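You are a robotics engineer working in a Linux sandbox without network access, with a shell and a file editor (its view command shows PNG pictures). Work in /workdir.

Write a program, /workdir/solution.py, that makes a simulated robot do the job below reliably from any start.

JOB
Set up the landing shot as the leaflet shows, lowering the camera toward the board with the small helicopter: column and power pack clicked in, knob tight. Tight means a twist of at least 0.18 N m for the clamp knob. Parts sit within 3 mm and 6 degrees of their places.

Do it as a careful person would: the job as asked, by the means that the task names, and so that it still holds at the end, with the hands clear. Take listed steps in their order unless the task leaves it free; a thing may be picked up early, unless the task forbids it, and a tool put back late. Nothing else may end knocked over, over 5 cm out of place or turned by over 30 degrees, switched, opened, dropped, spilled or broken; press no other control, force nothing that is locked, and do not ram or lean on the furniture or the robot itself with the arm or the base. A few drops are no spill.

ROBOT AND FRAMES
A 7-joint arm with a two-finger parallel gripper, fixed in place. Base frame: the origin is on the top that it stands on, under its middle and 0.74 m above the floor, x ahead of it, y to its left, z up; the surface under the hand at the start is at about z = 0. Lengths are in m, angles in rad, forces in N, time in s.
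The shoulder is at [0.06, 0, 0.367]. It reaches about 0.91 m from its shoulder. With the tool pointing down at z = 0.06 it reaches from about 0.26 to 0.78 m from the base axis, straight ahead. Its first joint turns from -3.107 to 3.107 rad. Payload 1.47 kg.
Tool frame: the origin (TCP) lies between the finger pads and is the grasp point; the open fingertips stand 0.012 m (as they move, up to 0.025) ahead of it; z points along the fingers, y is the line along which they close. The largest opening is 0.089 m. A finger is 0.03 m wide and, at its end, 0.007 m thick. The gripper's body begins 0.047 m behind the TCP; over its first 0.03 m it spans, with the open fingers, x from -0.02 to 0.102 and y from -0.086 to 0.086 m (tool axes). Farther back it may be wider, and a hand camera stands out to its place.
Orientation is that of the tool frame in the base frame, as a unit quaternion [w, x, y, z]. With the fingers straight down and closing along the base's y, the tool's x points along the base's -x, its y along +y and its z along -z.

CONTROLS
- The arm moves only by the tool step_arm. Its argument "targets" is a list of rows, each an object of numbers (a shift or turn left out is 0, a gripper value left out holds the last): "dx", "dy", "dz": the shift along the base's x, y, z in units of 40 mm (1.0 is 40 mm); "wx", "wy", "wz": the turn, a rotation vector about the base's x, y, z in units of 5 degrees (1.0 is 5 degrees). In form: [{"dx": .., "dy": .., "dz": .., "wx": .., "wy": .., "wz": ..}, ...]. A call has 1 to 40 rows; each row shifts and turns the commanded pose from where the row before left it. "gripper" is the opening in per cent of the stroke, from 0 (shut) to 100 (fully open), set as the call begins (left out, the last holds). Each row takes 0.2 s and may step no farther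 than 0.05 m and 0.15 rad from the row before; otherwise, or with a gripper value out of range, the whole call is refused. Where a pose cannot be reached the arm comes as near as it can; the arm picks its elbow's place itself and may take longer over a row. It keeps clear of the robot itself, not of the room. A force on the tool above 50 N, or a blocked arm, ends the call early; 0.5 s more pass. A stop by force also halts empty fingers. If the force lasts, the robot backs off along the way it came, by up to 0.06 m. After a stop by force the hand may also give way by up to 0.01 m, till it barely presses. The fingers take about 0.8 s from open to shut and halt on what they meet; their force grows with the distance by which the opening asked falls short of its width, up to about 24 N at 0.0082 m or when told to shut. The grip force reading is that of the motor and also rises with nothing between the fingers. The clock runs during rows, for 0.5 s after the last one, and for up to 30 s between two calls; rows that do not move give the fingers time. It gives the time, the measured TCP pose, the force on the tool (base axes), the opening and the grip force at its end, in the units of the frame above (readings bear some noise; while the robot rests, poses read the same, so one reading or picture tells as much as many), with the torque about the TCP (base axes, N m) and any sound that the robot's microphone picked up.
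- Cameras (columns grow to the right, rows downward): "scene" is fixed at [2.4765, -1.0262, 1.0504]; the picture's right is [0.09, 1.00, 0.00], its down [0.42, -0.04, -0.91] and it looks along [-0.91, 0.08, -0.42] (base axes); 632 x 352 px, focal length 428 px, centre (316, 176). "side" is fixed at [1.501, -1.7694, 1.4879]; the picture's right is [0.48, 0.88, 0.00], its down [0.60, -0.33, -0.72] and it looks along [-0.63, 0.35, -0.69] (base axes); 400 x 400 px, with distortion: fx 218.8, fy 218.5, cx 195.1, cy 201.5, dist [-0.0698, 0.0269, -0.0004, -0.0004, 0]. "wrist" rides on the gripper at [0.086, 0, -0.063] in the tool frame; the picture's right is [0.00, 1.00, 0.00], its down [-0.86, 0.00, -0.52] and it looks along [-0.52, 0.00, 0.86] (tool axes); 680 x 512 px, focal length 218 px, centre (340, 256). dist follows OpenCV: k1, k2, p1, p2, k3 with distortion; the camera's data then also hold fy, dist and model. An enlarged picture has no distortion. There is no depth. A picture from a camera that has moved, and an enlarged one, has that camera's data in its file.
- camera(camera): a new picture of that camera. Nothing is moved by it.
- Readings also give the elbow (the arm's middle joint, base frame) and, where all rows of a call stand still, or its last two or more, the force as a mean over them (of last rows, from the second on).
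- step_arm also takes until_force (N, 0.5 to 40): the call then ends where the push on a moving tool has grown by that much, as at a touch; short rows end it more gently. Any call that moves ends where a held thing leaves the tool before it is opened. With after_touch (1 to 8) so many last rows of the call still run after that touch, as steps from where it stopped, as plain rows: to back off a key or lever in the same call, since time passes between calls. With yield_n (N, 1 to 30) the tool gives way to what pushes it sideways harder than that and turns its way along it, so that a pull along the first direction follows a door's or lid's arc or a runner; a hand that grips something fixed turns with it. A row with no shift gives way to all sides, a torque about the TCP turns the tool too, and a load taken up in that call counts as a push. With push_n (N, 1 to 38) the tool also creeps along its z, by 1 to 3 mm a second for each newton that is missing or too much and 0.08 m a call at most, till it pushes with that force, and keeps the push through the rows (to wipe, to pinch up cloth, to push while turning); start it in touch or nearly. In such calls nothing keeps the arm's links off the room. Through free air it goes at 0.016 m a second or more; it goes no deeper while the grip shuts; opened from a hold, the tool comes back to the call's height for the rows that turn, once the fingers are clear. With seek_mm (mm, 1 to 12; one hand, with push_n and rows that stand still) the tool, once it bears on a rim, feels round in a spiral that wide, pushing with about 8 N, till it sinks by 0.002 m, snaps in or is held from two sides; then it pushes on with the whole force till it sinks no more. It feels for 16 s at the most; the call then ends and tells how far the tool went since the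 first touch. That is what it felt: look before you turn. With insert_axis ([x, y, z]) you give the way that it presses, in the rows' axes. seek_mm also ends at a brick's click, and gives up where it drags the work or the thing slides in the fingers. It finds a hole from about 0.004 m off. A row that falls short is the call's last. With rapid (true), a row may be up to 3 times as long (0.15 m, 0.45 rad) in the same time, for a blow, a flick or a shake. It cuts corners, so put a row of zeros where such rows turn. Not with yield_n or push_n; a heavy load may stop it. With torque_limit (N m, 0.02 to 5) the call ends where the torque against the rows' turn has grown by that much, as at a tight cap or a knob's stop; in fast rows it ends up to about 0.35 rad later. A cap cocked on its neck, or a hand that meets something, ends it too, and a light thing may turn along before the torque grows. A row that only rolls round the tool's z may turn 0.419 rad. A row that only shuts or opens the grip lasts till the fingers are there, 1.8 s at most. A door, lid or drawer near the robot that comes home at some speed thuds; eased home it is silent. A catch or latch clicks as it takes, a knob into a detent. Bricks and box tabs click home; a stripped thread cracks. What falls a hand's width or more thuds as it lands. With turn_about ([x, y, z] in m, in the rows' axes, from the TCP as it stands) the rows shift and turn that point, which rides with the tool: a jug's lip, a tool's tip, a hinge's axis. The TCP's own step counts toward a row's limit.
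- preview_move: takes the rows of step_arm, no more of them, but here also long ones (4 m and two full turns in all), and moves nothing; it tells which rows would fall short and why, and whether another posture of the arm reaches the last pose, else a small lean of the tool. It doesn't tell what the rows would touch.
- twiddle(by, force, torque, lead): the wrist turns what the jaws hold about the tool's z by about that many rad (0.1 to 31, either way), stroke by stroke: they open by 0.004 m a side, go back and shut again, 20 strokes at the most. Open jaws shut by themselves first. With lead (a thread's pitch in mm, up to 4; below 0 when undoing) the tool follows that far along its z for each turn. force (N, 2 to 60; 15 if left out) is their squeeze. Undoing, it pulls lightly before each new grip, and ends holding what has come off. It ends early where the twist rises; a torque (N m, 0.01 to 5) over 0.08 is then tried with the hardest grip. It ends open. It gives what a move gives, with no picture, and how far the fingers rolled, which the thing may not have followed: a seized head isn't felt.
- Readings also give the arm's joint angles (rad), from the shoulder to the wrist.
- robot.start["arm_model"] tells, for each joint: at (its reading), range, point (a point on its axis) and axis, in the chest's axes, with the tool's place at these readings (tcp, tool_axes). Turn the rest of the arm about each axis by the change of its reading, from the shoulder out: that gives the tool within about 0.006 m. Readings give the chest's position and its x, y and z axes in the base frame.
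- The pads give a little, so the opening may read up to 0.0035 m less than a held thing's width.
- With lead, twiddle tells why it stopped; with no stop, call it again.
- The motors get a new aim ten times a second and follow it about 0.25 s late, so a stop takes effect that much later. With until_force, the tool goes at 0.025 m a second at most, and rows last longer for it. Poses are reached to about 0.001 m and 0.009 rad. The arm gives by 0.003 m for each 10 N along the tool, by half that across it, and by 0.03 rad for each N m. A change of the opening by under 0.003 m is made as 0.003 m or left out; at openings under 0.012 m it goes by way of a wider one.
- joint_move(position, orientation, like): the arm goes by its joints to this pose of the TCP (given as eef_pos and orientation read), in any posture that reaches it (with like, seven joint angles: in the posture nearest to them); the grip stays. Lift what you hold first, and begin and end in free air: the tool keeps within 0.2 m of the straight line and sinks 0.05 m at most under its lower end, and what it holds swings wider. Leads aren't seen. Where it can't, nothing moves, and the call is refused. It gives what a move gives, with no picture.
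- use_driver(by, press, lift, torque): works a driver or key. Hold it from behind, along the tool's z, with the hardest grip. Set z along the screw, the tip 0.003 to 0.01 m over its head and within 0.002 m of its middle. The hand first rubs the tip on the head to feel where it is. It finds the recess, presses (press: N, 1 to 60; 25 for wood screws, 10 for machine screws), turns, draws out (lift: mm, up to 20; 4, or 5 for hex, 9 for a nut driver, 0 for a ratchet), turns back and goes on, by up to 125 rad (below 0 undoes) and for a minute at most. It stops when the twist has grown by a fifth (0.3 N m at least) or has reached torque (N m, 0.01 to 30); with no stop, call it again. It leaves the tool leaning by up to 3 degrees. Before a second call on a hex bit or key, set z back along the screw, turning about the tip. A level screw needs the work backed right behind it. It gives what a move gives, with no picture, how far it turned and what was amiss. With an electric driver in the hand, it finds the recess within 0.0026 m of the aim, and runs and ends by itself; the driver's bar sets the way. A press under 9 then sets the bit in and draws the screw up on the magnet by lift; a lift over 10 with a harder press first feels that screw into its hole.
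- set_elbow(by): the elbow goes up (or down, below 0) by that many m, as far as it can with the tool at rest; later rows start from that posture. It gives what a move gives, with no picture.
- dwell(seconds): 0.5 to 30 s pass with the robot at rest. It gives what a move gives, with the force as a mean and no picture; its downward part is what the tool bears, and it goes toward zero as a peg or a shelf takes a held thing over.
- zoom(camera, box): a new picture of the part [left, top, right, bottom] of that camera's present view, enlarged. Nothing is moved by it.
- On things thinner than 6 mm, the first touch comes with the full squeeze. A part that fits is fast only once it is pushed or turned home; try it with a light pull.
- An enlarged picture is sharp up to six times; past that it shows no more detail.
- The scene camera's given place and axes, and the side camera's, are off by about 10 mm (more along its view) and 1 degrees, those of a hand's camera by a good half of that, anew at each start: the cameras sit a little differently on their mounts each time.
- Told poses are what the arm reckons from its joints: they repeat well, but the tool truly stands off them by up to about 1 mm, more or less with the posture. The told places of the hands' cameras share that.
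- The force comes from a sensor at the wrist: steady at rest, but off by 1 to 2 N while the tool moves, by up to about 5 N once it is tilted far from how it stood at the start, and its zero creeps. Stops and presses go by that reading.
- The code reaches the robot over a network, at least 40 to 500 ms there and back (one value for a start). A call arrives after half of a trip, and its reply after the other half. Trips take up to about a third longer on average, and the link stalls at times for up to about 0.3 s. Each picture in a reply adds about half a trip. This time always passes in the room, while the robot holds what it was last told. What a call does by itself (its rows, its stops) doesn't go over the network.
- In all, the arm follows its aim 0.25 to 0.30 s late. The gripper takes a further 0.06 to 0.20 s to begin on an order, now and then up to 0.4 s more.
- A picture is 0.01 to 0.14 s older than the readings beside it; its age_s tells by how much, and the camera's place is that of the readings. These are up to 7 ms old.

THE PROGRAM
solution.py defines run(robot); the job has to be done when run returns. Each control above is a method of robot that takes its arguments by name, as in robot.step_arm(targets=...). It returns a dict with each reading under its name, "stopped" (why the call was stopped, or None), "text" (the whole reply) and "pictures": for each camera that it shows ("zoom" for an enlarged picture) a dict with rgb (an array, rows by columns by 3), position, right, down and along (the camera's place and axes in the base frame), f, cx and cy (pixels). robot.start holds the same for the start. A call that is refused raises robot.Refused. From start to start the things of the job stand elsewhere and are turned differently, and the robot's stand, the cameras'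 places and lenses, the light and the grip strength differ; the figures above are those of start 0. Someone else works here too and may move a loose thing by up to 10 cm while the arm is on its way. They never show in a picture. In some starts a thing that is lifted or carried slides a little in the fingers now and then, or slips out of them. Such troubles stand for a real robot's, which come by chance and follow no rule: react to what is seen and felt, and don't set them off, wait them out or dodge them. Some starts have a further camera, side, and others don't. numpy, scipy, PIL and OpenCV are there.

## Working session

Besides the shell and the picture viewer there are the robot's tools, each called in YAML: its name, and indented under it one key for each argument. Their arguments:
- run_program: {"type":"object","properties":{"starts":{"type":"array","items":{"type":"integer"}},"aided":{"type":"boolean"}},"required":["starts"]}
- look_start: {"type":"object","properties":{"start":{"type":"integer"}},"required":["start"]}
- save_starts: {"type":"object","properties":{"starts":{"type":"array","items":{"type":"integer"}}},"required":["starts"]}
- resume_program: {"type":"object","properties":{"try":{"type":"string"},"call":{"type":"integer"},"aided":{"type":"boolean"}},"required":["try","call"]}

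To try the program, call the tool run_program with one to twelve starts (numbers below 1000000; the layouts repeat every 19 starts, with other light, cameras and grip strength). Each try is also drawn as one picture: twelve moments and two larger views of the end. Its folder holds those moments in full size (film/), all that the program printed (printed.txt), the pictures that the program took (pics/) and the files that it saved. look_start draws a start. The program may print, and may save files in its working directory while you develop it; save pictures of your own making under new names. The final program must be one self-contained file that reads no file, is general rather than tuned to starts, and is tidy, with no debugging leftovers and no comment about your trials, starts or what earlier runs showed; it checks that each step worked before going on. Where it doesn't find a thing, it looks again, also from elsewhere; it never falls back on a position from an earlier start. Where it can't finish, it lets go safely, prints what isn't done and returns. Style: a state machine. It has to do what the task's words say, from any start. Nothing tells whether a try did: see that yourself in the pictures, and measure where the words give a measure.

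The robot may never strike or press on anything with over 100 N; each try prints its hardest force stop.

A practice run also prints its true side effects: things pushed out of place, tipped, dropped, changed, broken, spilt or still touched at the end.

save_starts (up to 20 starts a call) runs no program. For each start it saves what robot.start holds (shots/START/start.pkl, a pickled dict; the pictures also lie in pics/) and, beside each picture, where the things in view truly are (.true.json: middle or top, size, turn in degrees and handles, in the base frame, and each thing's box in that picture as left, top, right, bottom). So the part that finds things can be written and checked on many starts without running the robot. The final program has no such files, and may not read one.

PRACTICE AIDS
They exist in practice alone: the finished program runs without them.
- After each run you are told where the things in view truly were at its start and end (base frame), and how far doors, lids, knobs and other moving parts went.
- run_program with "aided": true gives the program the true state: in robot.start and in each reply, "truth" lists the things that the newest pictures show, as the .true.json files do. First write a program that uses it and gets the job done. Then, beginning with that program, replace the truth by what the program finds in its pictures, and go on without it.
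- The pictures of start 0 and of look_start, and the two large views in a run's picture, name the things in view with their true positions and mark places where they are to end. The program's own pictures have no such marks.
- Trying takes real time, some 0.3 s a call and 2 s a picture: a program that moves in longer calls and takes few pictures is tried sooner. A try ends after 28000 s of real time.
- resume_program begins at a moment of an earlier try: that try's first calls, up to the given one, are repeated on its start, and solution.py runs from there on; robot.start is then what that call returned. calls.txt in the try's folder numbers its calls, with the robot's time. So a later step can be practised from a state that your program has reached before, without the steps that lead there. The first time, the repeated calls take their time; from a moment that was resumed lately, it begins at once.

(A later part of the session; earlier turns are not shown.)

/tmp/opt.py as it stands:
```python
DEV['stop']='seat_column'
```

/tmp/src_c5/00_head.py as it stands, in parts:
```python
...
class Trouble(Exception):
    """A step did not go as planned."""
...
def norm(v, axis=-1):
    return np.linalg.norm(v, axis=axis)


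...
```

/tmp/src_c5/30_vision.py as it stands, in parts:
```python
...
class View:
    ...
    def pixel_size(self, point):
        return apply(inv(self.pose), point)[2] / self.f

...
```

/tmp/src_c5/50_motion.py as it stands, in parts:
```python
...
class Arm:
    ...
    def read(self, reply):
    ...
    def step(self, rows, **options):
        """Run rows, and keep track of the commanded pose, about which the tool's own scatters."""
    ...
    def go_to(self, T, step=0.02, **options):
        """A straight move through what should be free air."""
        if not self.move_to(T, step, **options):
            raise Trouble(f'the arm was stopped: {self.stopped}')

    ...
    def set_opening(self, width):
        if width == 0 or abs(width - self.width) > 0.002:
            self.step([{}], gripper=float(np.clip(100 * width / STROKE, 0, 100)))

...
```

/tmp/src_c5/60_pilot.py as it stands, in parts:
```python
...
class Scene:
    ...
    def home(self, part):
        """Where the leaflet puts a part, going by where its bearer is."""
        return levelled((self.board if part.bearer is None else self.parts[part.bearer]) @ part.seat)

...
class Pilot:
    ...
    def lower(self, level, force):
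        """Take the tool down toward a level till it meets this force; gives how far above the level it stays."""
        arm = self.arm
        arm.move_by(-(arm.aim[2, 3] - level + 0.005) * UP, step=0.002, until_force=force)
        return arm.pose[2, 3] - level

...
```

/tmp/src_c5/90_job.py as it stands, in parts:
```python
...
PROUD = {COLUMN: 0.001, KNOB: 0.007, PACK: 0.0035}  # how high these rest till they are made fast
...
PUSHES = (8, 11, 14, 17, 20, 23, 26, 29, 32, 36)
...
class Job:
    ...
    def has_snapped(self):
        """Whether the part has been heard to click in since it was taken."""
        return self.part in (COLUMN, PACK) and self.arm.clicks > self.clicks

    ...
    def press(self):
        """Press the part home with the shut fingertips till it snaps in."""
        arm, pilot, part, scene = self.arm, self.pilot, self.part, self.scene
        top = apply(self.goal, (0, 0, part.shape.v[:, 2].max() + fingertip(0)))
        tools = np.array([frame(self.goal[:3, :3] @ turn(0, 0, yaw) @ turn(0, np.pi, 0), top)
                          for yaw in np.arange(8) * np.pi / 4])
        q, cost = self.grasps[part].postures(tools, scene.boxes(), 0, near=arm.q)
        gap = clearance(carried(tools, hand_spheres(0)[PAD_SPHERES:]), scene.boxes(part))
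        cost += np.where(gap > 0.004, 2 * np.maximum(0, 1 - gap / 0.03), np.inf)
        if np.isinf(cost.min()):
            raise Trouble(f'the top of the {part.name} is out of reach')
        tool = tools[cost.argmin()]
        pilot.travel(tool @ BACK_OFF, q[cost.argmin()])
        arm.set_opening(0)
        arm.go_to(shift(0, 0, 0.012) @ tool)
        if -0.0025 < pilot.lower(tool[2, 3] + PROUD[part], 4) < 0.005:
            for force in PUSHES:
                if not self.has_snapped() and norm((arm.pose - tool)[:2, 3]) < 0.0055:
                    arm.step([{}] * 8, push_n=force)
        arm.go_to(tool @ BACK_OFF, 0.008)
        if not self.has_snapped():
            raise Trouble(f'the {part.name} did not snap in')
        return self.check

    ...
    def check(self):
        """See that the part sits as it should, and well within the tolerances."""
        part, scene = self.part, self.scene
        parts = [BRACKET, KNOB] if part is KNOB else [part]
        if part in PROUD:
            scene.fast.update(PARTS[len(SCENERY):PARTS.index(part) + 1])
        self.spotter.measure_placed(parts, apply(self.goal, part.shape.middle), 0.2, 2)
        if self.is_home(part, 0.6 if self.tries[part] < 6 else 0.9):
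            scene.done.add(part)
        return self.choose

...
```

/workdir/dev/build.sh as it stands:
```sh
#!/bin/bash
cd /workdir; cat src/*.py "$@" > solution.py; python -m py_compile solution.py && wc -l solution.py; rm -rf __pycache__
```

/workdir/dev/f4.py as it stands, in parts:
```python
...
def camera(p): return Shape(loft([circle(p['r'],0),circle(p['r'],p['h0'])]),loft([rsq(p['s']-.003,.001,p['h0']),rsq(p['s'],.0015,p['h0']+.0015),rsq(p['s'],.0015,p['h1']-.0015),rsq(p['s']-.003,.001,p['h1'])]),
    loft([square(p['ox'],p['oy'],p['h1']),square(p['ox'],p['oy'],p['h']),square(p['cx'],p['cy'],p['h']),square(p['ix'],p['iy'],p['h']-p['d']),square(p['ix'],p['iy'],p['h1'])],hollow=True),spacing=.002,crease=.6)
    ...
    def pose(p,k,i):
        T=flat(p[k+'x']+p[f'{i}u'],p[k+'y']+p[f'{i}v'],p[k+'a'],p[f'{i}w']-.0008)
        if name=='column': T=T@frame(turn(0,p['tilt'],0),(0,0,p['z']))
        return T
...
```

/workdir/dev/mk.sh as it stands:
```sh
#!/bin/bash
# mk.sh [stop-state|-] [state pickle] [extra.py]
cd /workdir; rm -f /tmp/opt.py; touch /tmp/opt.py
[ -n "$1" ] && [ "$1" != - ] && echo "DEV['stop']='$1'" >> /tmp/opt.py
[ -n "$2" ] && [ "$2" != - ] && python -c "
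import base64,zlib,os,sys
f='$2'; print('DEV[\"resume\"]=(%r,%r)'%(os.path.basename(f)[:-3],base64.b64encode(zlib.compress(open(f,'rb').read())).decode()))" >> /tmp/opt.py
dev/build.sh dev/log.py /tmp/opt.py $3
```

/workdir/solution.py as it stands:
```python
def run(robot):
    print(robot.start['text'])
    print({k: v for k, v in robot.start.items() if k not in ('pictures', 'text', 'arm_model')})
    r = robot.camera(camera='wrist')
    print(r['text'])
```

```bash
cd /workdir && cp dev/final_candidate_4.py solution.py; for f in $(ls -t runs/*/trace.txt | head -70); do awk -v f=$f '/^== *seat.*pack|seat.*power pack/{p=1} p&&/seek_mm/{print f": "$0; getline; print "      "$0}' $f; done | cut -c1-420 | head -60; grep -h "heard" runs/*/trace.txt | sed 's/.*heard/heard/' | cut -c1-60 | sort | uniq -c | sort -rn | head
```

```text
runs/062_start15/trace.txt:    #530 step_arm 3 [0 0 0] {'push_n': 8, 'seek_mm': 3, 'insert_axis': [0, 0, -1]} -> [420.5 266.1 262.8] F [-0.5 -1.1  7.8] T [-10.  50.  30.] w 20.0 the tool went since the first touch: [-0.0003, 0.0003, -0.0055] | heard: snap | stopped in row 3: it sank and bears again, or is held from two sides; the commanded pose is now the measured one
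      == true_up_power-pack t 1162.7 call 530 cpu 227
runs/059_start12/trace.txt:    #622 step_arm 3 [0 0 0] {'push_n': 8, 'seek_mm': 3, 'insert_axis': [0, 0, -1]} -> [ 481.6 -115.6  265.9] F [-0.8  1.3  7.9] T [-40.  70.   0.] w 19.9 the tool went since the first touch: [0.0008, 0.0001, -0.0028]
      == true_up_power-pack t 1605.5 call 622 cpu 438
runs/059_start3/trace.txt:    #598 step_arm 3 [0 0 0] {'push_n': 8, 'seek_mm': 3, 'insert_axis': [0, 0, -1]} -> [419.7 167.1 265.7] F [-1.1 -0.5  8.5] T [-150.  -20.   10.] w 20.0 the tool went since the first touch: [0.0008, 0.0007, -0.0029]
      == true_up_power-pack t 1251.0 call 598 cpu 308
runs/059_start6/trace.txt:    #542 step_arm 3 [0 0 0] {'push_n': 8, 'seek_mm': 3, 'insert_axis': [0, 0, -1]} -> [471.6 146.5 249.2] F [2.2 0.8 8.2] T [-120.   30.  500.] w 29.9 the tool went since the first touch: [0.0009, 0.0005, -0.0058] | heard: snap | stopped in row 3: it sank and bears again, or is held from two sides; the commanded pose is now the measured one
      == true_up_power-pack t 1380.0 call 542 cpu 299
runs/051_start190/trace.txt:    #412 step_arm 3 [0 0 0] {'push_n': 8, 'seek_mm': 3, 'insert_axis': [0, 0, -1]} -> [518.7 145.4 253.6] F [-0.4  0.3  7. ] T [ 230. -110.  -70.] w 30.0 the tool went since the first touch: [-0.0007, -0.0006, -0.0029]
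      == true_up_power-pack t 862.7 call 412 cpu 42
runs/050_start192/trace.txt:    #380 step_arm 3 [0 0 0] {'push_n': 8, 'seek_mm': 3, 'insert_axis': [0, 0, -1]} -> [ 448.3 -216.8  262.2] F [ 3.2 -0.9  6.7] T [ 70. -50.  80.] w 20.1 the tool went since the first touch: [-0.0012, -0.0007, 0.0001]
      == true_up_power-pack t 993.4 call 380 cpu 154
runs/050_start192/trace.txt:    #424 step_arm 3 [0 0 0] {'push_n': 8, 'seek_mm': 3, 'insert_axis': [0, 0, -1]} -> [ 450.6 -213.2  261.7] F [-0.1 -1.3  6.6] T [110. 520.  80.] w 29.9 the tool went since the first touch: [0.0014, 0.0009, 0.0002]
      == true_up_power-pack t 1098.5 call 424 cpu 162
runs/050_start192/trace.txt:    #468 step_arm 3 [0 0 0] {'push_n': 8, 'seek_mm': 3, 'insert_axis': [0, 0, -1]} -> [ 450.4 -213.   261.9] F [2.2 0.3 6.7] T [270. 230. -50.] w 29.9 the tool went since the first touch: [-0.0013, -0.0003, -0.0001]
      == true_up_power-pack t 1199.9 call 468 cpu 170
runs/050_start192/trace.txt:    #513 step_arm 3 [0 0 0] {'push_n': 8, 'seek_mm': 3, 'insert_axis': [0, 0, -1]} -> [ 453.4 -216.   262.7] F [ 2.3 -2.   7.1] T [-200.  320.  100.] w 20.1 the tool went since the first touch: [0.0015, 0.0014, 0.0001]
      == true_up_power-pack t 1308.9 call 513 cpu 178
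runs/050_start192/trace.txt:    #558 step_arm 3 [0 0 0] {'push_n': 8, 'seek_mm': 3, 'insert_axis': [0, 0, -1]} -> [ 452.1 -215.5  262.6] F [ 1.6 -2.2  7.2] T [-270.   70.  -20.] w 20.1 the tool went since the first touch: [0.0, 0.0013, 0.0]
      == true_up_power-pack t 1423.7 call 558 cpu 186
runs/050_start192/trace.txt:    #606 step_arm 3 [0 0 0] {'push_n': 8, 'seek_mm': 3, 'insert_axis': [0, 0, -1]} -> [ 452.6 -217.2  262.4] F [ 1.5 -1.9  7.2] T [-190.  160.  -20.] w 20.1 the tool went since the first touch: [-0.0002, 0.0009, -0.0001]
      == true_up_power-pack t 1535.1 call 606 cpu 194
runs/050_start192/trace.txt:    #654 step_arm 3 [0 0 0] {'push_n': 8, 'seek_mm': 3, 'insert_axis': [0, 0, -1]} -> [ 447.7 -214.   269.9] F [ 1.8 -0.8  7.4] T [ 40. 200. -10.] w 20.1 the tool went since the first touch: [-0.0017, 0.0008, 0.0001]
        TROUBLE the power pack does not find its seat
runs/050_start192/trace.txt:    #665 step_arm 3 [0 0 0] {'push_n': 8, 'seek_mm': 3, 'insert_axis': [0, 0, -1]} -> [ 450.5 -217.7  262.4] F [ 2.1 -1.2  7.4] T [-220.  -30.   70.] w 20.1 the tool went since the first touch: [-0.0013, 0.0001, -0.0001]
      == true_up_power-pack t 1679.1 call 665 cpu 202
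runs/050_start192/trace.txt:    #713 step_arm 3 [0 0 0] {'push_n': 8, 'seek_mm': 3, 'insert_axis': [0, 0, -1]} -> [ 446.6 -216.1  269.7] F [ 2.  -1.1  7.6] T [140.  80.  60.] w 20.1 the tool went since the first touch: [-0.0022, -0.001, 0.0001]
        TROUBLE the power pack does not find its seat
runs/050_start192/trace.txt:    #724 step_arm 3 [0 0 0] {'push_n': 8, 'seek_mm': 3, 'insert_axis': [0, 0, -1]} -> [ 450.2 -219.8  262.2] F [1.2 0.  6.8] T [ 10. 140.   0.] w 20.1 the tool went since the first touch: [0.0013, -0.0041, -0.0072] | stopped in row 3: it sank and bears again, or is held from two sides; the commanded pose is now the measured one
      == true_up_power-pack t 1811.0 call 724 cpu 211
runs/050_start192/trace.txt:    #769 step_arm 3 [0 0 0] {'push_n': 8, 'seek_mm': 3, 'insert_axis': [0, 0, -1]} -> [ 451.6 -215.6  272.8] F [ 0.9 -0.3  7.4] T [220. 350.  70.] w 20.1 the tool went since the first touch: [0.0016, 0.0009, -0.0001]
        TROUBLE the power pack does not find its seat
runs/050_start192/trace.txt:    #780 step_arm 3 [0 0 0] {'push_n': 8, 'seek_mm': 3, 'insert_axis': [0, 0, -1]} -> [ 452.8 -219.8  265.7] F [ 0.4 -0.2  6.5] T [ 20. 150.  20.] w 20.1 the tool went since the first touch: [0.002, -0.0034, -0.0071] | stopped in row 3: it sank and bears again, or is held from two sides; the commanded pose is now the measured one
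      == true_up_power-pack t 1946.7 call 780 cpu 221
runs/050_start192/trace.txt:    #825 step_arm 3 [0 0 0] {'push_n': 8, 'seek_mm': 3, 'insert_axis': [0, 0, -1]} -> [ 451.9 -216.4  269.7] F [ 1.  -1.1  7.1] T [170. 190.  50.] w 20.1 the tool went since the first touch: [0.0025, -0.0003, -0.0003]
        TROUBLE the power pack does not find its seat
runs/050_start192/trace.txt:    #838 step_arm 3 [0 0 0] {'push_n': 8, 'seek_mm': 3, 'insert_axis': [0, 0, -1]} -> [ 451.9 -215.3  272.4] F [ 0.5 -1.2  7.1] T [ 60. 310.  80.] w 20.1 the tool went since the first touch: [0.002, 0.0007, -0.0001]
        TROUBLE the power pack does not find its seat
runs/050_start192/trace.txt:    #849 step_arm 3 [0 0 0] {'push_n': 8, 'seek_mm': 3, 'insert_axis': [0, 0, -1]} -> [ 451.3 -219.   264.8] F [ 0.3 -0.8  6.6] T [20. 30. 30.] w 20.1 the tool went since the first touch: [0.0011, -0.0034, -0.0081] | stopped in row 3: it sank and bears again, or is held from two sides; the commanded pose is now the measured one
      == true_up_power-pack t 2119.5 call 849 cpu 232
runs/050_start187/trace.txt:    #443 step_arm 3 [0 0 0] {'push_n': 8, 'seek_mm': 3, 'insert_axis': [0, 0, -1]} -> [409.3 201.1 249.7] F [ 1.2 -1.   7. ] T [ -70.  -40. -190.] w 30.0 the tool went since the first touch: [0.0014, 0.0, -0.0058] | heard: snap | stopped in row 3: it sank and bears again, or is held from two sides; the commanded pose is now the measured one
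      == true_up_power-pack t 1048.5 call 443 cpu 202
runs/050_start183/trace.txt:    #400 step_arm 3 [0 0 0] {'push_n': 8, 'seek_mm': 3, 'insert_axis': [0, 0, -1]} -> [ 481.9 -114.9  268.4] F [-1.1  0.5  7.5] T [-30. 120.   0.] w 29.9 the tool went since the first touch: [-0.0001, 0.0005, -0.0029]
      == true_up_power-pack t 875.3 call 400 cpu 114
runs/050_start189/trace.txt:    #385 step_arm 3 [0 0 0] {'push_n': 8, 'seek_mm': 3, 'insert_axis': [0, 0, -1]} -> [421.9 148.6 251.4] F [0.3 0.1 9.7] T [-340.   40.  190.] w 30.0 the tool went since the first touch: [0.0018, 0.0008, -0.005] | heard: snap | stopped in row 3: it sank and bears again, or is held from two sides; the commanded pose is now the measured one
      == true_up_power-pack t 817.6 call 385 cpu 138
runs/050_start193/trace.txt:    #357 step_arm 3 [0 0 0] {'push_n': 8, 'seek_mm': 3, 'insert_axis': [0, 0, -1]} -> [418.9 143.2 255.3] F [0.8 1.1 6.7] T [ 420. -100.  150.] w 30.1 the tool went since the first touch: [-0.0005, -0.0021, -0.0012]
      == true_up_power-pack t 824.7 call 357 cpu 112
runs/050_start184/trace.txt:    #362 step_arm 3 [0 0 0] {'push_n': 8, 'seek_mm': 3, 'insert_axis': [0, 0, -1]} -> [370.3 248.3 253.1] F [-1.3 -4.3  6. ] T [ 140.   40. -240.] w 29.9 the tool went since the first touch: [0.0015, 0.0012, -0.0058] | heard: snap | stopped in row 3: it sank and bears again, or is held from two sides; the commanded pose is now the measured one
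      == true_up_power-pack t 774.5 call 362 cpu 127
runs/050_start185/trace.txt:    #348 step_arm 3 [0 0 0] {'push_n': 8, 'seek_mm': 3, 'insert_axis': [0, 0, -1]} -> [471.  197.2 250.1] F [-1.9 -0.2  5.8] T [240.  80. -30.] w 30.0 the tool went since the first touch: [-0.0001, 0.0011, -0.0057] | stopped in row 3: it sank and bears again, or is held from two sides; the commanded pose is now the measured one
      == true_up_power-pack t 831.5 call 348 cpu 105
runs/050_start194/trace.txt:    #336 step_arm 3 [0 0 0] {'push_n': 8, 'seek_mm': 3, 'insert_axis': [0, 0, -1]} -> [471.4 247.7 249.3] F [-2.1  0.6  6.1] T [ 200.   40. -290.] w 30.0 the tool went since the first touch: [0.0015, 0.0002, -0.0045] | heard: snap | stopped in row 3: it sank and bears again, or is held from two sides; the commanded pose is now the measured one
      == true_up_power-pack t 768.9 call 336 cpu 106
runs/050_start186/trace.txt:    #331 step_arm 3 [0 0 0] {'push_n': 8, 'seek_mm': 3, 'insert_axis': [0, 0, -1]} -> [420.6 265.3 265.3] F [-2.2 -1.9  7. ] T [ 20. -60.  10.] w 30.1 the tool went since the first touch: [-0.0007, 0.0004, -0.0027]
      == true_up_power-pack t 700.8 call 331 cpu 97
runs/050_start188/trace.txt:    #295 step_arm 3 [0 0 0] {'push_n': 8, 'seek_mm': 3, 'insert_axis': [0, 0, -1]} -> [470.8 144.5 252.5] F [-0.5  1.5  8. ] T [ 120.  -90. -170.] w 30.0 the tool went since the first touch: [-0.0003, -0.0009, -0.003]
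      == true_up_power-pack t 665.0 call 295 cpu 97
runs/050_start190/trace.txt:    #301 step_arm 3 [0 0 0] {'push_n': 8, 'seek_mm': 3, 'insert_axis': [0, 0, -1]} -> [521.2 145.8 250.6] F [-0.9 -0.1  6.8] T [100. -40. -10.] w 30.0 the tool went since the first touch: [0.001, 0.0005, -0.006] | heard: snap | stopped in row 3: it sank and bears again, or is held from two sides; the commanded pose is now the measured one
      == true_up_power-pack t 659.0 call 301 cpu 88
    174 heard: snap
     43 heard: thud
     30 heard: snap | stopped in row 3: it sank and bears again, or 
     11 heard: thud | stopped: the held thing left the tool; the com
      3 heard: snap | stopped in row 4: the force on the tool passed
      3 heard: snap | stopped in row 3: the force on the tool passed
      2 heard: thud, thud
      2 heard: snap | stops so far: 1, the hardest at 50 N | stopped
      2 heard: snap | stops so far: 1, the hardest at 50 N
      2 heard: snap | stopped in row 2: the force on the tool passed
```

```bash
cd /workdir && python - <<'EOF'
import sys,glob
from PIL import Image
fs=sorted(glob.glob('runs/067_start258/pics/*zoom.png'))
print([f[-12:-9] for f in fs][-60:])
EOF
ls runs/067_start258/film; grep -n "PACK = \|CAMERA = " -A8 src/20_parts.py | head -50
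```

```text
['288', '290', '296', '299', '301', '308', '310', '315', '317', '324', '328', '330', '337', '339', '345', '347', '353', '358', '360', '377', '379', '381', '386', '392', '396', '398', '400', '404', '407', '413', '416', '422', '424', '426', '427', '428', '429', '430', '431', '432', '433', '434', '436', '437', '438', '440', '441', '442', '443', '444', '445', '447', '448', '449', '450', '451', '452', '453', '454', '455']
00_0s.png
01_35s.png
02_73s.png
03_99s.png
04_144s.png
05_179s.png
06_253s.png
07_317s.png
08_437s.png
09_645s.png
10_855s.png
11_912s.png
191:CAMERA = Part(
192-    'camera', camera_shape(), [drum(13.8, 0, 33), box(44, 44, 33, 67), box(38, 28, 67, 75)],
193-    [Grip(X, 44, patch((0, 0), (-19, 19), (36, 64))), Grip(Y, 44, patch((-19, 19), (0, 0), (36, 64))),
194-     *(Grip(axis, 27.6, patch((0, 0), (0, 0), (2, 31)), firm=np.inf) for axis in (X, Y)),
195-     *(Grip(turn(0, 0, yaw)[:, 0], 27.6, patch((0, 0), (0, 0), (2, 31)), 0.7, 4.5, np.inf, cost=2)
196-       for yaw in np.radians([30, 60, 120, 150]))],
197-    'dark', (0, 0, 2), 32, 2, 0.9, (0, 0, 42), LAMP)
198:PACK = Part(
199-    'power pack', Shape(loft([square(27, 17, 0), square(30, 20, 1.5), square(30, 20, 26)]), spacing=1.2),
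200-    [box(30, 20, 0, 26)],
201-    [Grip(X, 30, patch((0, 0), (-9, 9), (2, 25))), Grip(Y, 20, patch((-14, 14), (0, 0), (2, 25))),
202-     Grip(UP, 26, patch((-13, 13), (-8, 8), (13, 13))),
203-     *corner_grips((30, 0, 0), (0, 0, 26), patch((0, 0), (-9, 9), (13, 13))),
204-     *corner_grips((30, 0, 0), (0, 20, 0), patch((0, 0), (0, 0), (2, 25))),
205-     *corner_grips((0, 20, 0), (0, 0, 26), patch((-14, 14), (0, 0), (13, 13)))],
206-    'yellow', (0, 0, 66.5), 8.5, 2, 0.3, (0, 0, 13), CAMERA)
```

```bash
cd /workdir && grep -A16 "#348 step_arm" runs/050_start185/trace.txt | cut -c1-260; echo; for f in runs/*/trace.txt; do grep -l "did not snap" $f; done; echo; grep -h "seek_mm" runs/0[4-6]*/trace.txt | grep -v "heard: snap" | grep "sank" | cut -c1-250 | head; 
cat > /tmp/x_pack.py <<'EOF'

def run(robot):
    def show(tag, r):
        print(tag, r['time_s'], r['eef_pos'], r.get('mean force', r['contact_force']), r['width'], r.get('heard'), r['stopped'])
    def truth():
        r = robot.camera(camera='wrist')
        tr = r['truth']
        for t in (tr['things'] if isinstance(tr, dict) else tr):
            if t['name'] in ('power pack', 'descent camera'):
                print('    ', t['name'], t['centre'], t.get('tilt'))
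    arm = Arm(robot)
    call = arm.call
    def logged(control, **k):
        r = call(control, **k)
        if 'eef_pos' in r and control == 'step_arm':
            show(control, r)
        return r
    arm.call = logged
    truth()
    arm.step([{}])
    truth()
    arm.set_opening(0.045)
    truth()
    arm.go_to(arm.aim @ BACK_OFF, 0.008)
    truth()
EOF
dev/build.sh /tmp/x_pack.py
```

```text
   #348 step_arm 3 [0 0 0] {'push_n': 8, 'seek_mm': 3, 'insert_axis': [0, 0, -1]} -> [471.  197.2 250.1] F [-1.9 -0.2  5.8] T [240.  80. -30.] w 30.0 the tool went since the first touch: [-0.0001, 0.0011, -0.0057] | stopped in row 3: it sank and bears again, o
== true_up_power-pack t 831.5 call 348 cpu 105
   #349 step_arm 1 [-0.3 -0.   0. ]  -> [470.9 197.4 250.2] F [-1.5  0.  -1.2] T [280.  20. -80.] w 30.0 
== release_power-pack t 832.5 call 349 cpu 105
   #350 step_arm 1 [0 0 0] {'gripper': 60.248} -> [470.9 197.4 250.1] F [-0.9 -0.3 -1.5] T [ 250.   10. -100.] w 54.0 
   #351 step_arm 7 [ -0.6 -55.   -1. ]  -> [470.3 141.5 250. ] F [-1.  -0.1 -1.5] T [ 230.    0. -150.] w 54.0 
== press_power-pack t 836.2 call 351 cpu 105
   #352 swing [471.2 141.3 330.6] [-0.29, 0.27, 0.01, 2.29, 1.35, 1.72, -2.57] off 0.01
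   #353 swing [471.  211.5 409. ] [0.3, -0.06, 0.18, 1.87, 0.01, 1.33, -2.67] off 0.18
   #354 swing [471.3 211.6 328.5] [0.3, -0.02, 0.18, 2.06, 0.0, 1.11, -2.66] off 0.18
   #355 step_arm 1 [0 0 0] {'gripper': 0.0} -> [471.3 211.4 328.5] F [-0.4 -0.2 -1.3] T [ 40. -20.   0.] w 0.0 
   #356 step_arm 3 [  0.   0. -43.]  -> [471.2 211.4 286.3] F [-0.2 -0.8 -0.8] T [120. -40.  10.] w 0.0 
   #357 step_arm 7 [  0.    0.  -13.7] {'until_force': 4} -> [471.2 211.5 273. ] F [-0.4 -0.2  0.9] T [  30. -110.    0.] w 0.0 
  left -4.2
   #358 step_arm 8 [0 0 0] {'push_n': 8} -> [471.9 211.9 271.3] F [-2.9 -1.5  6.8] T [ 0. 30. 10.] w 0.0 heard: snap
   #359 step_arm 8 [-0.8 -0.8 57.4]  -> [470.5 211.  324.7] F [-0.6 -0.4 -1.3] T [ 50. -80.  10.] w 0.0 
== check_power-pack t 851.8 call 359 cpu 105

runs/032_start105/trace.txt
runs/050_start192/trace.txt

   #165 step_arm 3 [0 0 0] {'push_n': 8, 'seek_mm': 3, 'insert_axis': [0, 0, -1]} -> [454.9 369.4  99.9] F [-0.4 -0.7 -0.3] T [ 20. -10.  30.] w 22.0 the tool went since the first touch: [-0.0003, 0.0, -0.0348] | stopped in row 3: it sank and bears a
   #239 step_arm 3 [0 0 0] {'push_n': 8, 'seek_mm': 3, 'insert_axis': [0, 0, -1]} -> [470.1 330.7 193.5] F [-0.6 -1.6  3.2] T [170. -50. -20.] w 18.0 the tool went since the first touch: [-0.0004, -0.0013, -0.0131] | stopped in row 3: it sank and bea
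   #139 step_arm 3 [0 0 0] {'push_n': 8, 'seek_mm': 3, 'insert_axis': [0, 0, -1]} -> [499.6 319.1 100.8] F [ 0.  -0.3  1.1] T [ 20. 160.  60.] w 22.1 the tool went since the first touch: [-0.0009, -0.0005, -0.0351] | stopped in row 3: it sank and bea
   #180 step_arm 3 [0 0 0] {'push_n': 8, 'seek_mm': 3, 'insert_axis': [0, 0, -1]} -> [520.6 326.9 195. ] F [-3.2 -0.7  4.8] T [40. 10.  0.] w 28.3 the tool went since the first touch: [-0.0004, -0.001, -0.0119] | stopped in row 3: it sank and bears a
   #210 step_arm 3 [0 0 0] {'push_n': 8, 'seek_mm': 3, 'insert_axis': [0, 0, -1]} -> [520.1 319.4 215.4] F [-1.4 -0.5  7.2] T [-20.  20.  10.] w 30.7 the tool went since the first touch: [-0.0013, -0.0003, -0.0049] | stopped in row 3: it sank and bea
   #130 step_arm 3 [0 0 0] {'push_n': 8, 'seek_mm': 3, 'insert_axis': [0, 0, -1]} -> [552.9  30.2  95.1] F [-0.3 -0.9  0.1] T [ 60. -60.  20.] w 22.1 the tool went since the first touch: [-0.0004, 0.0001, -0.035] | stopped in row 3: it sank and bears
   #163 step_arm 3 [0 0 0] {'push_n': 8, 'seek_mm': 3, 'insert_axis': [0, 0, -1]} -> [ 384.2 -339.7  103.9] F [-1.3  0.6  2.4] T [100. -30.  70.] w 22.0 the tool went since the first touch: [-0.0003, 0.0013, 0.0] | stopped in row 3: it sank and bears
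   #242 step_arm 3 [0 0 0] {'push_n': 8, 'seek_mm': 3, 'insert_axis': [0, 0, -1]} -> [ 480.8 -219.4  216. ] F [-2.   0.2  5.6] T [80. 70. 10.] w 31.2 the tool went since the first touch: [-0.0012, -0.0006, -0.0051] | stopped in row 3: it sank and bea
   #162 step_arm 3 [0 0 0] {'push_n': 8, 'seek_mm': 3, 'insert_axis': [0, 0, -1]} -> [385.3 370.3 100.2] F [0.6 0.2 3.8] T [-100.  210.   30.] w 22.1 the tool went since the first touch: [-0.001, -0.0003, 0.0004] | stopped in row 3: it sank and bears
   #239 step_arm 3 [0 0 0] {'push_n': 8, 'seek_mm': 3, 'insert_axis': [0, 0, -1]} -> [470.1 319.7 215.9] F [-1.3  0.8  6.4] T [-60. -20. -10.] w 31.9 the tool went since the first touch: [-0.0015, 0.0002, -0.0049] | stopped in row 3: it sank and bear
2202 solution.py
```

resume_program:
  try: "067_start258"
  call: 317
  aided: true

```text
start 258: the program ran to its end; ended at 767 s after 7 calls; force stops 0; side effects: none; picture: runs/069_start258/film.png
truly, at the start (base frame, m): black boulder middle [0.616, -0.357, 0.015], turned 174.0 degrees; white boulder middle [0.733, -0.293, 0.015], turned 169.0 degrees; small helicopter middle [0.55, -0.454, 0.035], turned 67.0 degrees; camera bracket middle [0.236, -0.164, 0.009], turned -127.0 degrees; ring lamp middle [0.407, 0.01, 0.017], turned 83.0 degrees; descent camera middle [0.306, -0.081, 0.038], turned -45.0 degrees; column middle [0.621, -0.207, 0.015], turned 101.0 degrees; clamp knob middle [0.196, -0.232, 0.009], turned -145.0 degrees; power pack middle [0.461, -0.124, 0.01], turned 112.0 degrees
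truly, at the end (base frame, m): black boulder middle [0.544, -0.331, 0.033], turned 135.0 degrees; white boulder middle [0.38, -0.245, 0.033], turned 137.0 degrees; small helicopter middle [0.47, -0.279, 0.053], turned -45.0 degrees; camera bracket middle [0.438, -0.312, 0.167], turned 135.0 degrees; ring lamp middle [0.471, -0.28, 0.171], turned 45.0 degrees; descent camera middle [0.472, -0.28, 0.194], turned -44.0 degrees; column middle [0.396, -0.353, 0.104], turned 135.0 degrees; clamp knob middle [0.396, -0.353, 0.185], turned -7.0 degrees; power pack middle [0.472, -0.28, 0.237], turned -45.0 degrees; camera rig leaflet middle [0.259, -0.49, 0.133], turned 135.0 degrees
     descent camera [0.472, -0.28, 0.194] 0
     power pack [0.472, -0.28, 0.237] 1
step_arm 761.4 [0.4854, -0.2668, 0.2508] [-2.04, 1.95, 4.45] 0.03 None None
     descent camera [0.472, -0.28, 0.194] 0
     power pack [0.472, -0.28, 0.237] 1
step_arm 763.4 [0.4854, -0.2668, 0.2507] [-1.61, 1.79, 3.82] 0.0448 None None
     descent camera [0.472, -0.28, 0.194] 0
     power pack [0.472, -0.28, 0.237] 1
step_arm 766.2 [0.524, -0.227, 0.2498] [-1.8, 1.7, 3.7] 0.0448 None None
     descent camera [0.472, -0.28, 0.194] 0
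     power pack [0.472, -0.28, 0.237] 1
```

```bash
cd /workdir && grep -n "resize" src/*.py && sed -n '/^def match/,/^def [a-z_]*(/p' src/40_detect.py | head -5; python - <<'EOF'
import re
s=open('/workdir/src/40_detect.py').read()
for m in re.finditer(r'^def (\w+)\(.*?(?=^def |\Z)', s, re.S|re.M):
    if 'resize' in m.group(0) or m.group(1) in('locate',): print(m.group(0))
s=open('/workdir/src/30_vision.py').read()
for m in re.finditer(r'^ *def (\w+)\(.*?(?=^ *def |\Z)', s, re.S|re.M):
    if 'resize' in m.group(0): print(m.group(0))
EOF
```

```text
src/40_detect.py:20:    small = cv2.resize(view.smooth, None, fx=scale, fy=scale, interpolation=cv2.INTER_AREA)
src/40_detect.py:27:        near = cv2.resize(view.colours[colour].astype(np.float32), small.shape[1::-1], interpolation=cv2.INTER_AREA)
def sweep(shape, stance, arc, view, spot, reach, others=(), colour=None, step=0.003, keep=3):
    """Slide a shape in a stance about a spot and turn it through an arc; gives the distinct poses in
    which its edges best meet those in the view, and among them those next to its colour."""
    scale = min(1., 1.6 * view.pixel_size(spot) / step)
    small = cv2.resize(view.smooth, None, fx=scale, fy=scale, interpolation=cv2.INTER_AREA)
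    small = 2 * small - small.mean(2, keepdims=True)
    across, down = (cv2.Sobel(small, cv2.CV_32F, *order) / 8 for order in ((1, 0), (0, 1)))
    total = (across ** 2 + down ** 2).mean(2) + 0.03 ** 2
    maps = np.array([(((np.cos(a) * across + np.sin(a) * down) ** 2).mean(2) / total) ** 2
                     for a in np.arange(8) * np.pi / 8])
    if colour is not None:
        near = cv2.resize(view.colours[colour].astype(np.float32), small.shape[1::-1], interpolation=cv2.INTER_AREA)
        maps *= 0.35 + 0.65 * cv2.dilate(near, np.ones((3, 3), np.uint8))
    maps = np.pad(maps, ((0, 0), (1, 1), (1, 1)))
    line = np.arange(-round(reach / step), round(reach / step) + 1) * step
    slides, found = np.array(list(itertools.product(line, line))), []
    for yaw in np.linspace(0, arc, max(1, round(arc * shape.radius / (1.5 * step))), endpoint=False):
        T = flat(*spot[:2], yaw, spot[2]) @ stance
        idx = view.visible_edges(shape, T, others)
        idx = idx[::1 + len(idx) // 130]
        if len(idx) > 15:
            points = apply(T, shape.points[idx])
            uv = view.project(points)
            tangent = view.project(points + 1e-4 * shape.along[idx] @ T[:3, :3].T) - uv
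            bins = np.round(np.arctan2(-tangent[:, 0], tangent[:, 1]) * 8 / np.pi).astype(int) % 8
            rates = np.stack([view.project(points + 0.01 * axis) - uv for axis in np.eye(3)[:2]], 1) / 0.01
            cells = np.clip(scale * (uv[:, None] + slides @ rates + 0.5) + 1, 0, np.array(small.shape[1::-1]) + 1)
            score = maps[bins[:, None], cells[..., 1].astype(int), cells[..., 0].astype(int)].mean(0)
            found.append((score.max(), shift(*slides[score.argmax()], 0) @ T))
    best = []
    for _, T in sorted(found, key=lambda entry: -entry[0]):
        if len(best) < keep and all(norm(rotation_between(T, other)) > 0.4 for other in best):
            best.append(T)
    return best



def locate(part, views, scene, spot, reach, stances, may_lean, expected=()):
    """The likeliest pose of a part that rests near a spot in one of these stances, rather in the first, upright
    or in an expected pose, and its rating. It may also lean from them, as when it has fallen on something."""
    best, others, play = (None, 0.), scene.bodies(part), part.shape.radius / 4
    for (k, stance), view in itertools.product(enumerate(stances), views[:2]):
        level = abs(stance[2, 2]) > 0.999
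        resting = on_table(0.005, 0.2) + (0 if level else np.array([0, 0, 0.0005, 0.01, 0.01, 0]))
        priors = [(resting, 0.005, 0.04 * (k == 0 or stance[2, 2] > 0.999))]
        priors += [(np.repeat([play, 0.25], 3), play, -0.04)] * may_lean
        arc = 2 * np.pi / (part.folds if level else 1)
        guesses = sweep(part.shape, stance, arc, view, spot, reach, others, part.colour, keep=4 // len(views[:2]))
        for guess, (sigma, slack, bonus) in itertools.product([*guesses, *expected], priors):
            T, support = fit(part.shape, guess, views, sigma, slack, others)
            bonus += (support - 0.4) * (support > 0.55 and any(part.is_near(T, pose) for pose in expected))
            corners = apply(T, part.hull)
            sunk = max(0, (scene.ground_under(corners) - corners)[:, 2].max() - 0.0015)
            rated = rating(part, T, support, views, others) + bonus - 20 * sunk
            if rated > best[1]:
                best = (T, rated)
    return best
```

```bash
cd /workdir && grep -n "def pixel_size" -A3 src/30_vision.py && python - <<'EOF'
def sub(f, a, b):
    s = open(f).read()
    assert s.count(a) == 1, (f, a, s.count(a))
    open(f, 'w').write(s.replace(a, b))
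sub('src/40_detect.py', "scale = min(1., 1.6 * view.pixel_size(spot) / step)",
    "scale = min(1., 1.6 * max(view.pixel_size(spot), view.pixel_size(spot + stance[:3, 3])) / step)")
sub('src/90_job.py', '''        if -0.0025 < pilot.lower(tool[2, 3] + PROUD[part], 4) < 0.005:
            for force in PUSHES:
                if not self.has_snapped() and norm((arm.pose - tool)[:2, 3]) < 0.0055:
                    arm.step([{}] * 8, push_n=force)
        arm.go_to(tool @ BACK_OFF, 0.008)
        if not self.has_snapped():
            raise Trouble(f'the {part.name} did not snap in')
''', '''        pilot.lower(tool[2, 3] - 0.003, 4)
        proud, borne = arm.pose[2, 3] - tool[2, 3], 0
        for force in PUSHES if -0.006 < proud < PROUD[part] + 0.005 else ():
            if not self.has_snapped() and norm((arm.pose - tool)[:2, 3]) < 0.0055:
                arm.step([{}] * 8, push_n=force)
                borne = force
        arm.go_to(tool @ BACK_OFF, 0.008)
        was_in_already = proud < PROUD[part] - 0.0025 and borne == PUSHES[-1]
        if not (self.has_snapped() or was_in_already):
            raise Trouble(f'the {part.name} did not snap in')
''')
sub('src/90_job.py', '''        if part in PROUD:
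            scene.fast.update''', '''        if part in PROUD and norm((self.goal - scene.home(part))[:3, 3]) < 0.02:
            scene.fast.update''')
EOF
grep -h -B1 -A1 "^  left" runs/0[4-6]*/trace.txt | grep -A1 "left" | grep -B1 "push_n': 8}" | grep left | awk '{print $2}' | sort -n | tr '\n' ' '; echo; grep -c "" src/90_job.py; grep -n "heard: snap" runs/0[4-6]*/trace.txt | grep -o "push_n': [0-9]*}" | sort | uniq -c
```

```text
39:    def pixel_size(self, point):
40-        return apply(inv(self.pose), point)[2] / self.f
41-
42-    def on_level(self, uv, z):
-4.7 -4.6 -4.5 -4.4 -4.3 -4.3 -4.2 -4.2 -4.2 -4.0 -4.0 -0.9 -0.5 -0.3 -0.3 -0.2 -0.0 0.1 0.1 0.1 0.1 0.2 0.2 0.2 0.2 0.2 0.2 0.3 0.3 0.3 0.3 0.3 0.3 0.3 0.4 0.4 0.4 0.4 0.4 0.4 0.4 0.5 0.5 0.5 0.5 0.6 0.6 0.6 0.6 0.7 0.7 0.7 0.7 0.7 0.7 0.7 0.8 0.8 0.8 0.8 0.8 0.8 0.9 1.0 1.0 1.0 1.1 1.2 1.2 1.2 1.2 1.3 1.3 1.4 1.4 1.5 1.5 1.5 1.8 1.9 2.0 2.2 2.2 
467
      1 push_n': 11}
     13 push_n': 14}
      3 push_n': 17}
     17 push_n': 20}
     37 push_n': 23}
      1 push_n': 29}
      1 push_n': 8}
```

```bash
cd /workdir && grep -A3 "^  left -4" runs/0[4-6]*/trace.txt | grep -A2 -B1 "push_n': 8}" | cut -c1-200 | head -50; dev/mk.sh - -
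```

```text
runs/050_start185/trace.txt:  left -4.2
runs/050_start185/trace.txt-   #358 step_arm 8 [0 0 0] {'push_n': 8} -> [471.9 211.9 271.3] F [-2.9 -1.5  6.8] T [ 0. 30. 10.] w 0.0 heard: snap
runs/050_start185/trace.txt-   #359 step_arm 8 [-0.8 -0.8 57.4]  -> [470.5 211.  324.7] F [-0.6 -0.4 -1.3] T [ 50. -80.  10.] w 0.0 
runs/050_start185/trace.txt-== check_power-pack t 851.8 call 359 cpu 105
--
runs/050_start192/trace.txt:  left -4.7
runs/050_start192/trace.txt-   #388 step_arm 8 [0 0 0] {'push_n': 8} -> [ 448.8 -215.4  271.7] F [-0.8  0.3  7.4] T [160. 390.  10.] w 0.0 
runs/050_start192/trace.txt-   #389 step_arm 8 [0 0 0] {'push_n': 11} -> [ 449.1 -215.6  271.7] F [-1.9  0.8 10.8] T [200. 410.  10.] w 0.0 
runs/050_start192/trace.txt-   #390 step_arm 8 [0 0 0] {'push_n': 14} -> [ 449.3 -215.7  271.6] F [-2.3  0.7 13.6] T [240. 440.  20.] w 0.0 
--
runs/050_start192/trace.txt:  left -4.3
runs/050_start192/trace.txt-   #432 step_arm 8 [0 0 0] {'push_n': 8} -> [ 449.5 -214.6  271.8] F [-1.1  0.2  7.2] T [130. 230.  20.] w 0.0 
runs/050_start192/trace.txt-   #433 step_arm 8 [0 0 0] {'push_n': 11} -> [ 449.8 -214.9  271.8] F [-2.2  0.7 10.9] T [140. 330.  20.] w 0.0 
runs/050_start192/trace.txt-   #434 step_arm 8 [0 0 0] {'push_n': 14} -> [ 450.  -215.3  271.7] F [-3.1  1.  13.7] T [180. 320.  30.] w 0.0 
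--
runs/050_start192/trace.txt:  left -4.3
runs/050_start192/trace.txt-   #476 step_arm 8 [0 0 0] {'push_n': 8} -> [ 450.4 -215.1  271.8] F [-0.4  0.3  7.2] T [110. 330.   0.] w 0.0 
runs/050_start192/trace.txt-   #477 step_arm 8 [0 0 0] {'push_n': 11} -> [ 450.8 -215.3  271.8] F [-1.4  0.8 10.6] T [140. 370. -10.] w 0.0 
runs/050_start192/trace.txt-   #478 step_arm 8 [0 0 0] {'push_n': 14} -> [ 451.1 -215.6  271.5] F [-2.3  1.1 13.7] T [170. 390. -10.] w 0.0 
--
runs/050_start192/trace.txt:  left -4.2
runs/050_start192/trace.txt-   #521 step_arm 8 [0 0 0] {'push_n': 8} -> [ 451.3 -216.   272. ] F [-0.5  0.3  7.2] T [110. 370.  10.] w 0.0 
runs/050_start192/trace.txt-   #522 step_arm 8 [0 0 0] {'push_n': 11} -> [ 451.6 -216.3  271.9] F [-1.7  0.8 10.8] T [150. 430.  20.] w 0.0 
runs/050_start192/trace.txt-   #523 step_arm 8 [0 0 0] {'push_n': 14} -> [ 452.  -216.3  271.7] F [-2.8  1.4 13.5] T [180. 470.  20.] w 0.0 
--
runs/050_start192/trace.txt:  left -4.2
runs/050_start192/trace.txt-   #566 step_arm 8 [0 0 0] {'push_n': 8} -> [ 451.8 -216.4  271.9] F [-0.6  0.3  7.4] T [130. 320.  20.] w 0.0 
runs/050_start192/trace.txt-   #567 step_arm 8 [0 0 0] {'push_n': 11} -> [ 452.1 -216.6  271.9] F [-1.9  1.  10.9] T [180. 380.  20.] w 0.0 
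runs/050_start192/trace.txt-   #568 step_arm 8 [0 0 0] {'push_n': 14} -> [ 452.5 -216.9  271.8] F [-2.9  1.6 13.6] T [180. 400.  30.] w 0.0 
--
runs/050_start192/trace.txt:  left -4.5
runs/050_start192/trace.txt-   #614 step_arm 8 [0 0 0] {'push_n': 8} -> [ 452.3 -216.7  271.7] F [-0.6  0.3  7.4] T [100. 330.  30.] w 0.0 
runs/050_start192/trace.txt-   #615 step_arm 8 [0 0 0] {'push_n': 11} -> [ 452.7 -217.   271.7] F [-1.9  1.  10.8] T [200. 410.  30.] w 0.0 
runs/050_start192/trace.txt-   #616 step_arm 8 [0 0 0] {'push_n': 14} -> [ 452.8 -217.   271.7] F [-1.9  0.6 13.4] T [140. 420.  20.] w 0.0 
--
runs/050_start192/trace.txt:  left -4.6
runs/050_start192/trace.txt-   #673 step_arm 8 [0 0 0] {'push_n': 8} -> [ 451.4 -216.7  271.6] F [-1.   0.6  7.4] T [ 70. 270.  20.] w 0.0 
runs/050_start192/trace.txt-   #674 step_arm 8 [0 0 0] {'push_n': 11} -> [ 451.7 -216.9  271.6] F [-2.3  1.3 10.5] T [110. 270.  20.] w 0.0 
runs/050_start192/trace.txt-   #675 step_arm 8 [0 0 0] {'push_n': 14} -> [ 452.2 -217.2  271.6] F [-3.2  1.7 13.6] T [150. 420.  30.] w 0.0 
--
runs/050_start192/trace.txt:  left -4.4
runs/050_start192/trace.txt-   #732 step_arm 8 [0 0 0] {'push_n': 8} -> [ 449.1 -214.5  271.8] F [-0.7  0.5  7.3] T [ 60. 310.  10.] w 0.0 
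runs/050_start192/trace.txt-   #733 step_arm 8 [0 0 0] {'push_n': 11} -> [ 449.3 -214.6  271.7] F [-1.8  1.  10.6] T [110. 320.   0.] w 0.0 
runs/050_start192/trace.txt-   #734 step_arm 8 [0 0 0] {'push_n': 14} -> [ 449.5 -214.7  271.7] F [-3.1  1.7 13.9] T [130. 370.   0.] w 0.0 
--
runs/050_start192/trace.txt:  left -4.0
runs/050_start192/trace.txt-   #788 step_arm 8 [0 0 0] {'push_n': 8} -> [ 449.2 -214.4  271.9] F [-1.4  0.6  7.2] T [ 60. 190.  30.] w 0.0 
runs/050_start192/trace.txt-   #789 step_arm 8 [0 0 0] {'push_n': 11} -> [ 449.5 -214.6  271.8] F [-2.5  1.  10.8] T [160. 280.  50.] w 0.0 
runs/050_start192/trace.txt-   #790 step_arm 8 [0 0 0] {'push_n': 14} -> [ 449.7 -214.7  271.8] F [-3.5  1.6 13.4] T [170. 340.  30.] w 0.0 
--
2300 solution.py
```

run_program:
  starts: [248,256,258]

```text
start 248: the program ran to its end; ended at 768 s after 358 calls; force stops 0; side effects: none; picture: runs/070_start248/film.png
truly, at the start (base frame, m): black boulder middle [0.238, 0.651, 0.015], turned -82.0 degrees; white boulder middle [0.068, 0.678, 0.015], turned -50.0 degrees; small helicopter middle [0.314, 0.624, 0.035], turned 100.0 degrees; camera bracket middle [0.365, 0.145, 0.009], turned -6.0 degrees; ring lamp middle [0.271, 0.205, 0.017], turned -102.0 degrees; descent camera middle [0.089, 0.302, 0.038], turned -51.0 degrees; column middle [0.098, 0.536, 0.015], turned 54.0 degrees; clamp knob middle [0.235, 0.031, 0.009], turned -118.0 degrees; power pack middle [0.477, 0.21, 0.01], turned -63.0 degrees
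truly, at the end (base frame, m): black boulder middle [0.25, 0.517, 0.033], turned -90.0 degrees; white boulder middle [0.304, 0.342, 0.033], turned -90.0 degrees; small helicopter middle [0.265, 0.43, 0.053], turned 90.0 degrees; camera bracket middle [0.311, 0.43, 0.167], turned -90.0 degrees; ring lamp middle [0.264, 0.431, 0.171], turned -91.0 degrees; descent camera middle [0.264, 0.431, 0.194], turned -92.0 degrees; column middle [0.37, 0.43, 0.104], turned -90.0 degrees; clamp knob middle [0.37, 0.43, 0.185], turned 95.0 degrees; power pack middle [0.264, 0.431, 0.235], turned 89.0 degrees; camera rig leaflet middle [0.542, 0.511, 0.133], turned -97.0 degrees
The landing shot is set up.
end t 764.0 calls 356 cpu 75 troubles 0

start 256: the program ran to its end; ended at 707 s after 353 calls; force stops 0; side effects: none; picture: runs/070_start256/film.png
truly, at the start (base frame, m): black boulder middle [0.59, 0.28, 0.015], turned -108.0 degrees; white boulder middle [0.47, 0.399, 0.015], turned -62.0 degrees; small helicopter middle [0.731, 0.237, 0.035], turned 136.0 degrees; camera bracket middle [0.464, -0.29, 0.009], turned 62.0 degrees; ring lamp middle [0.31, -0.133, 0.017], turned -25.0 degrees; descent camera middle [0.309, 0.094, 0.038], turned 105.0 degrees; column middle [0.414, 0.359, 0.015], turned 141.0 degrees; clamp knob middle [0.217, -0.063, 0.009], turned 110.0 degrees; power pack middle [0.261, 0.038, 0.01], turned 66.0 degrees; camera rig leaflet middle [0.678, -0.094, 0.133], turned -131.0 degrees
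truly, at the end (base frame, m): white boulder middle [0.459, 0.026, 0.033], turned -135.0 degrees; small helicopter middle [0.492, 0.117, 0.053], turned 45.0 degrees; camera bracket middle [0.524, 0.084, 0.167], turned -135.0 degrees; ring lamp middle [0.493, 0.117, 0.171], turned 13.0 degrees; descent camera middle [0.493, 0.116, 0.194], turned 45.0 degrees; column middle [0.566, 0.042, 0.104], turned -135.0 degrees; clamp knob middle [0.566, 0.042, 0.185], turned -68.0 degrees; power pack middle [0.493, 0.116, 0.235], turned 44.0 degrees; camera rig leaflet middle [0.678, -0.094, 0.133], turned -131.0 degrees
The landing shot is set up.
end t 704.1 calls 351 cpu 76 troubles 0

start 258: the program ran to its end; ended at 772 s after 345 calls; force stops 0; side effects: none; picture: runs/070_start258/film.png
truly, at the start (base frame, m): black boulder middle [0.616, -0.357, 0.015], turned 174.0 degrees; white boulder middle [0.733, -0.293, 0.015], turned 169.0 degrees; small helicopter middle [0.55, -0.454, 0.035], turned 67.0 degrees; camera bracket middle [0.236, -0.164, 0.009], turned -127.0 degrees; ring lamp middle [0.407, 0.01, 0.017], turned 83.0 degrees; descent camera middle [0.306, -0.081, 0.038], turned -45.0 degrees; column middle [0.621, -0.207, 0.015], turned 101.0 degrees; clamp knob middle [0.196, -0.232, 0.009], turned -145.0 degrees; power pack middle [0.461, -0.124, 0.01], turned 112.0 degrees
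truly, at the end (base frame, m): black boulder middle [0.544, -0.331, 0.033], turned 135.0 degrees; white boulder middle [0.38, -0.245, 0.033], turned 136.0 degrees; small helicopter middle [0.471, -0.279, 0.053], turned -45.0 degrees; camera bracket middle [0.438, -0.312, 0.167], turned 135.0 degrees; ring lamp middle [0.471, -0.28, 0.171], turned 45.0 degrees; descent camera middle [0.472, -0.281, 0.194], turned -45.0 degrees; column middle [0.396, -0.353, 0.104], turned 135.0 degrees; clamp knob middle [0.396, -0.353, 0.185], turned 7.0 degrees; power pack middle [0.472, -0.281, 0.236], turned -46.0 degrees
The landing shot is set up.
end t 766.6 calls 344 cpu 94 troubles 0
```

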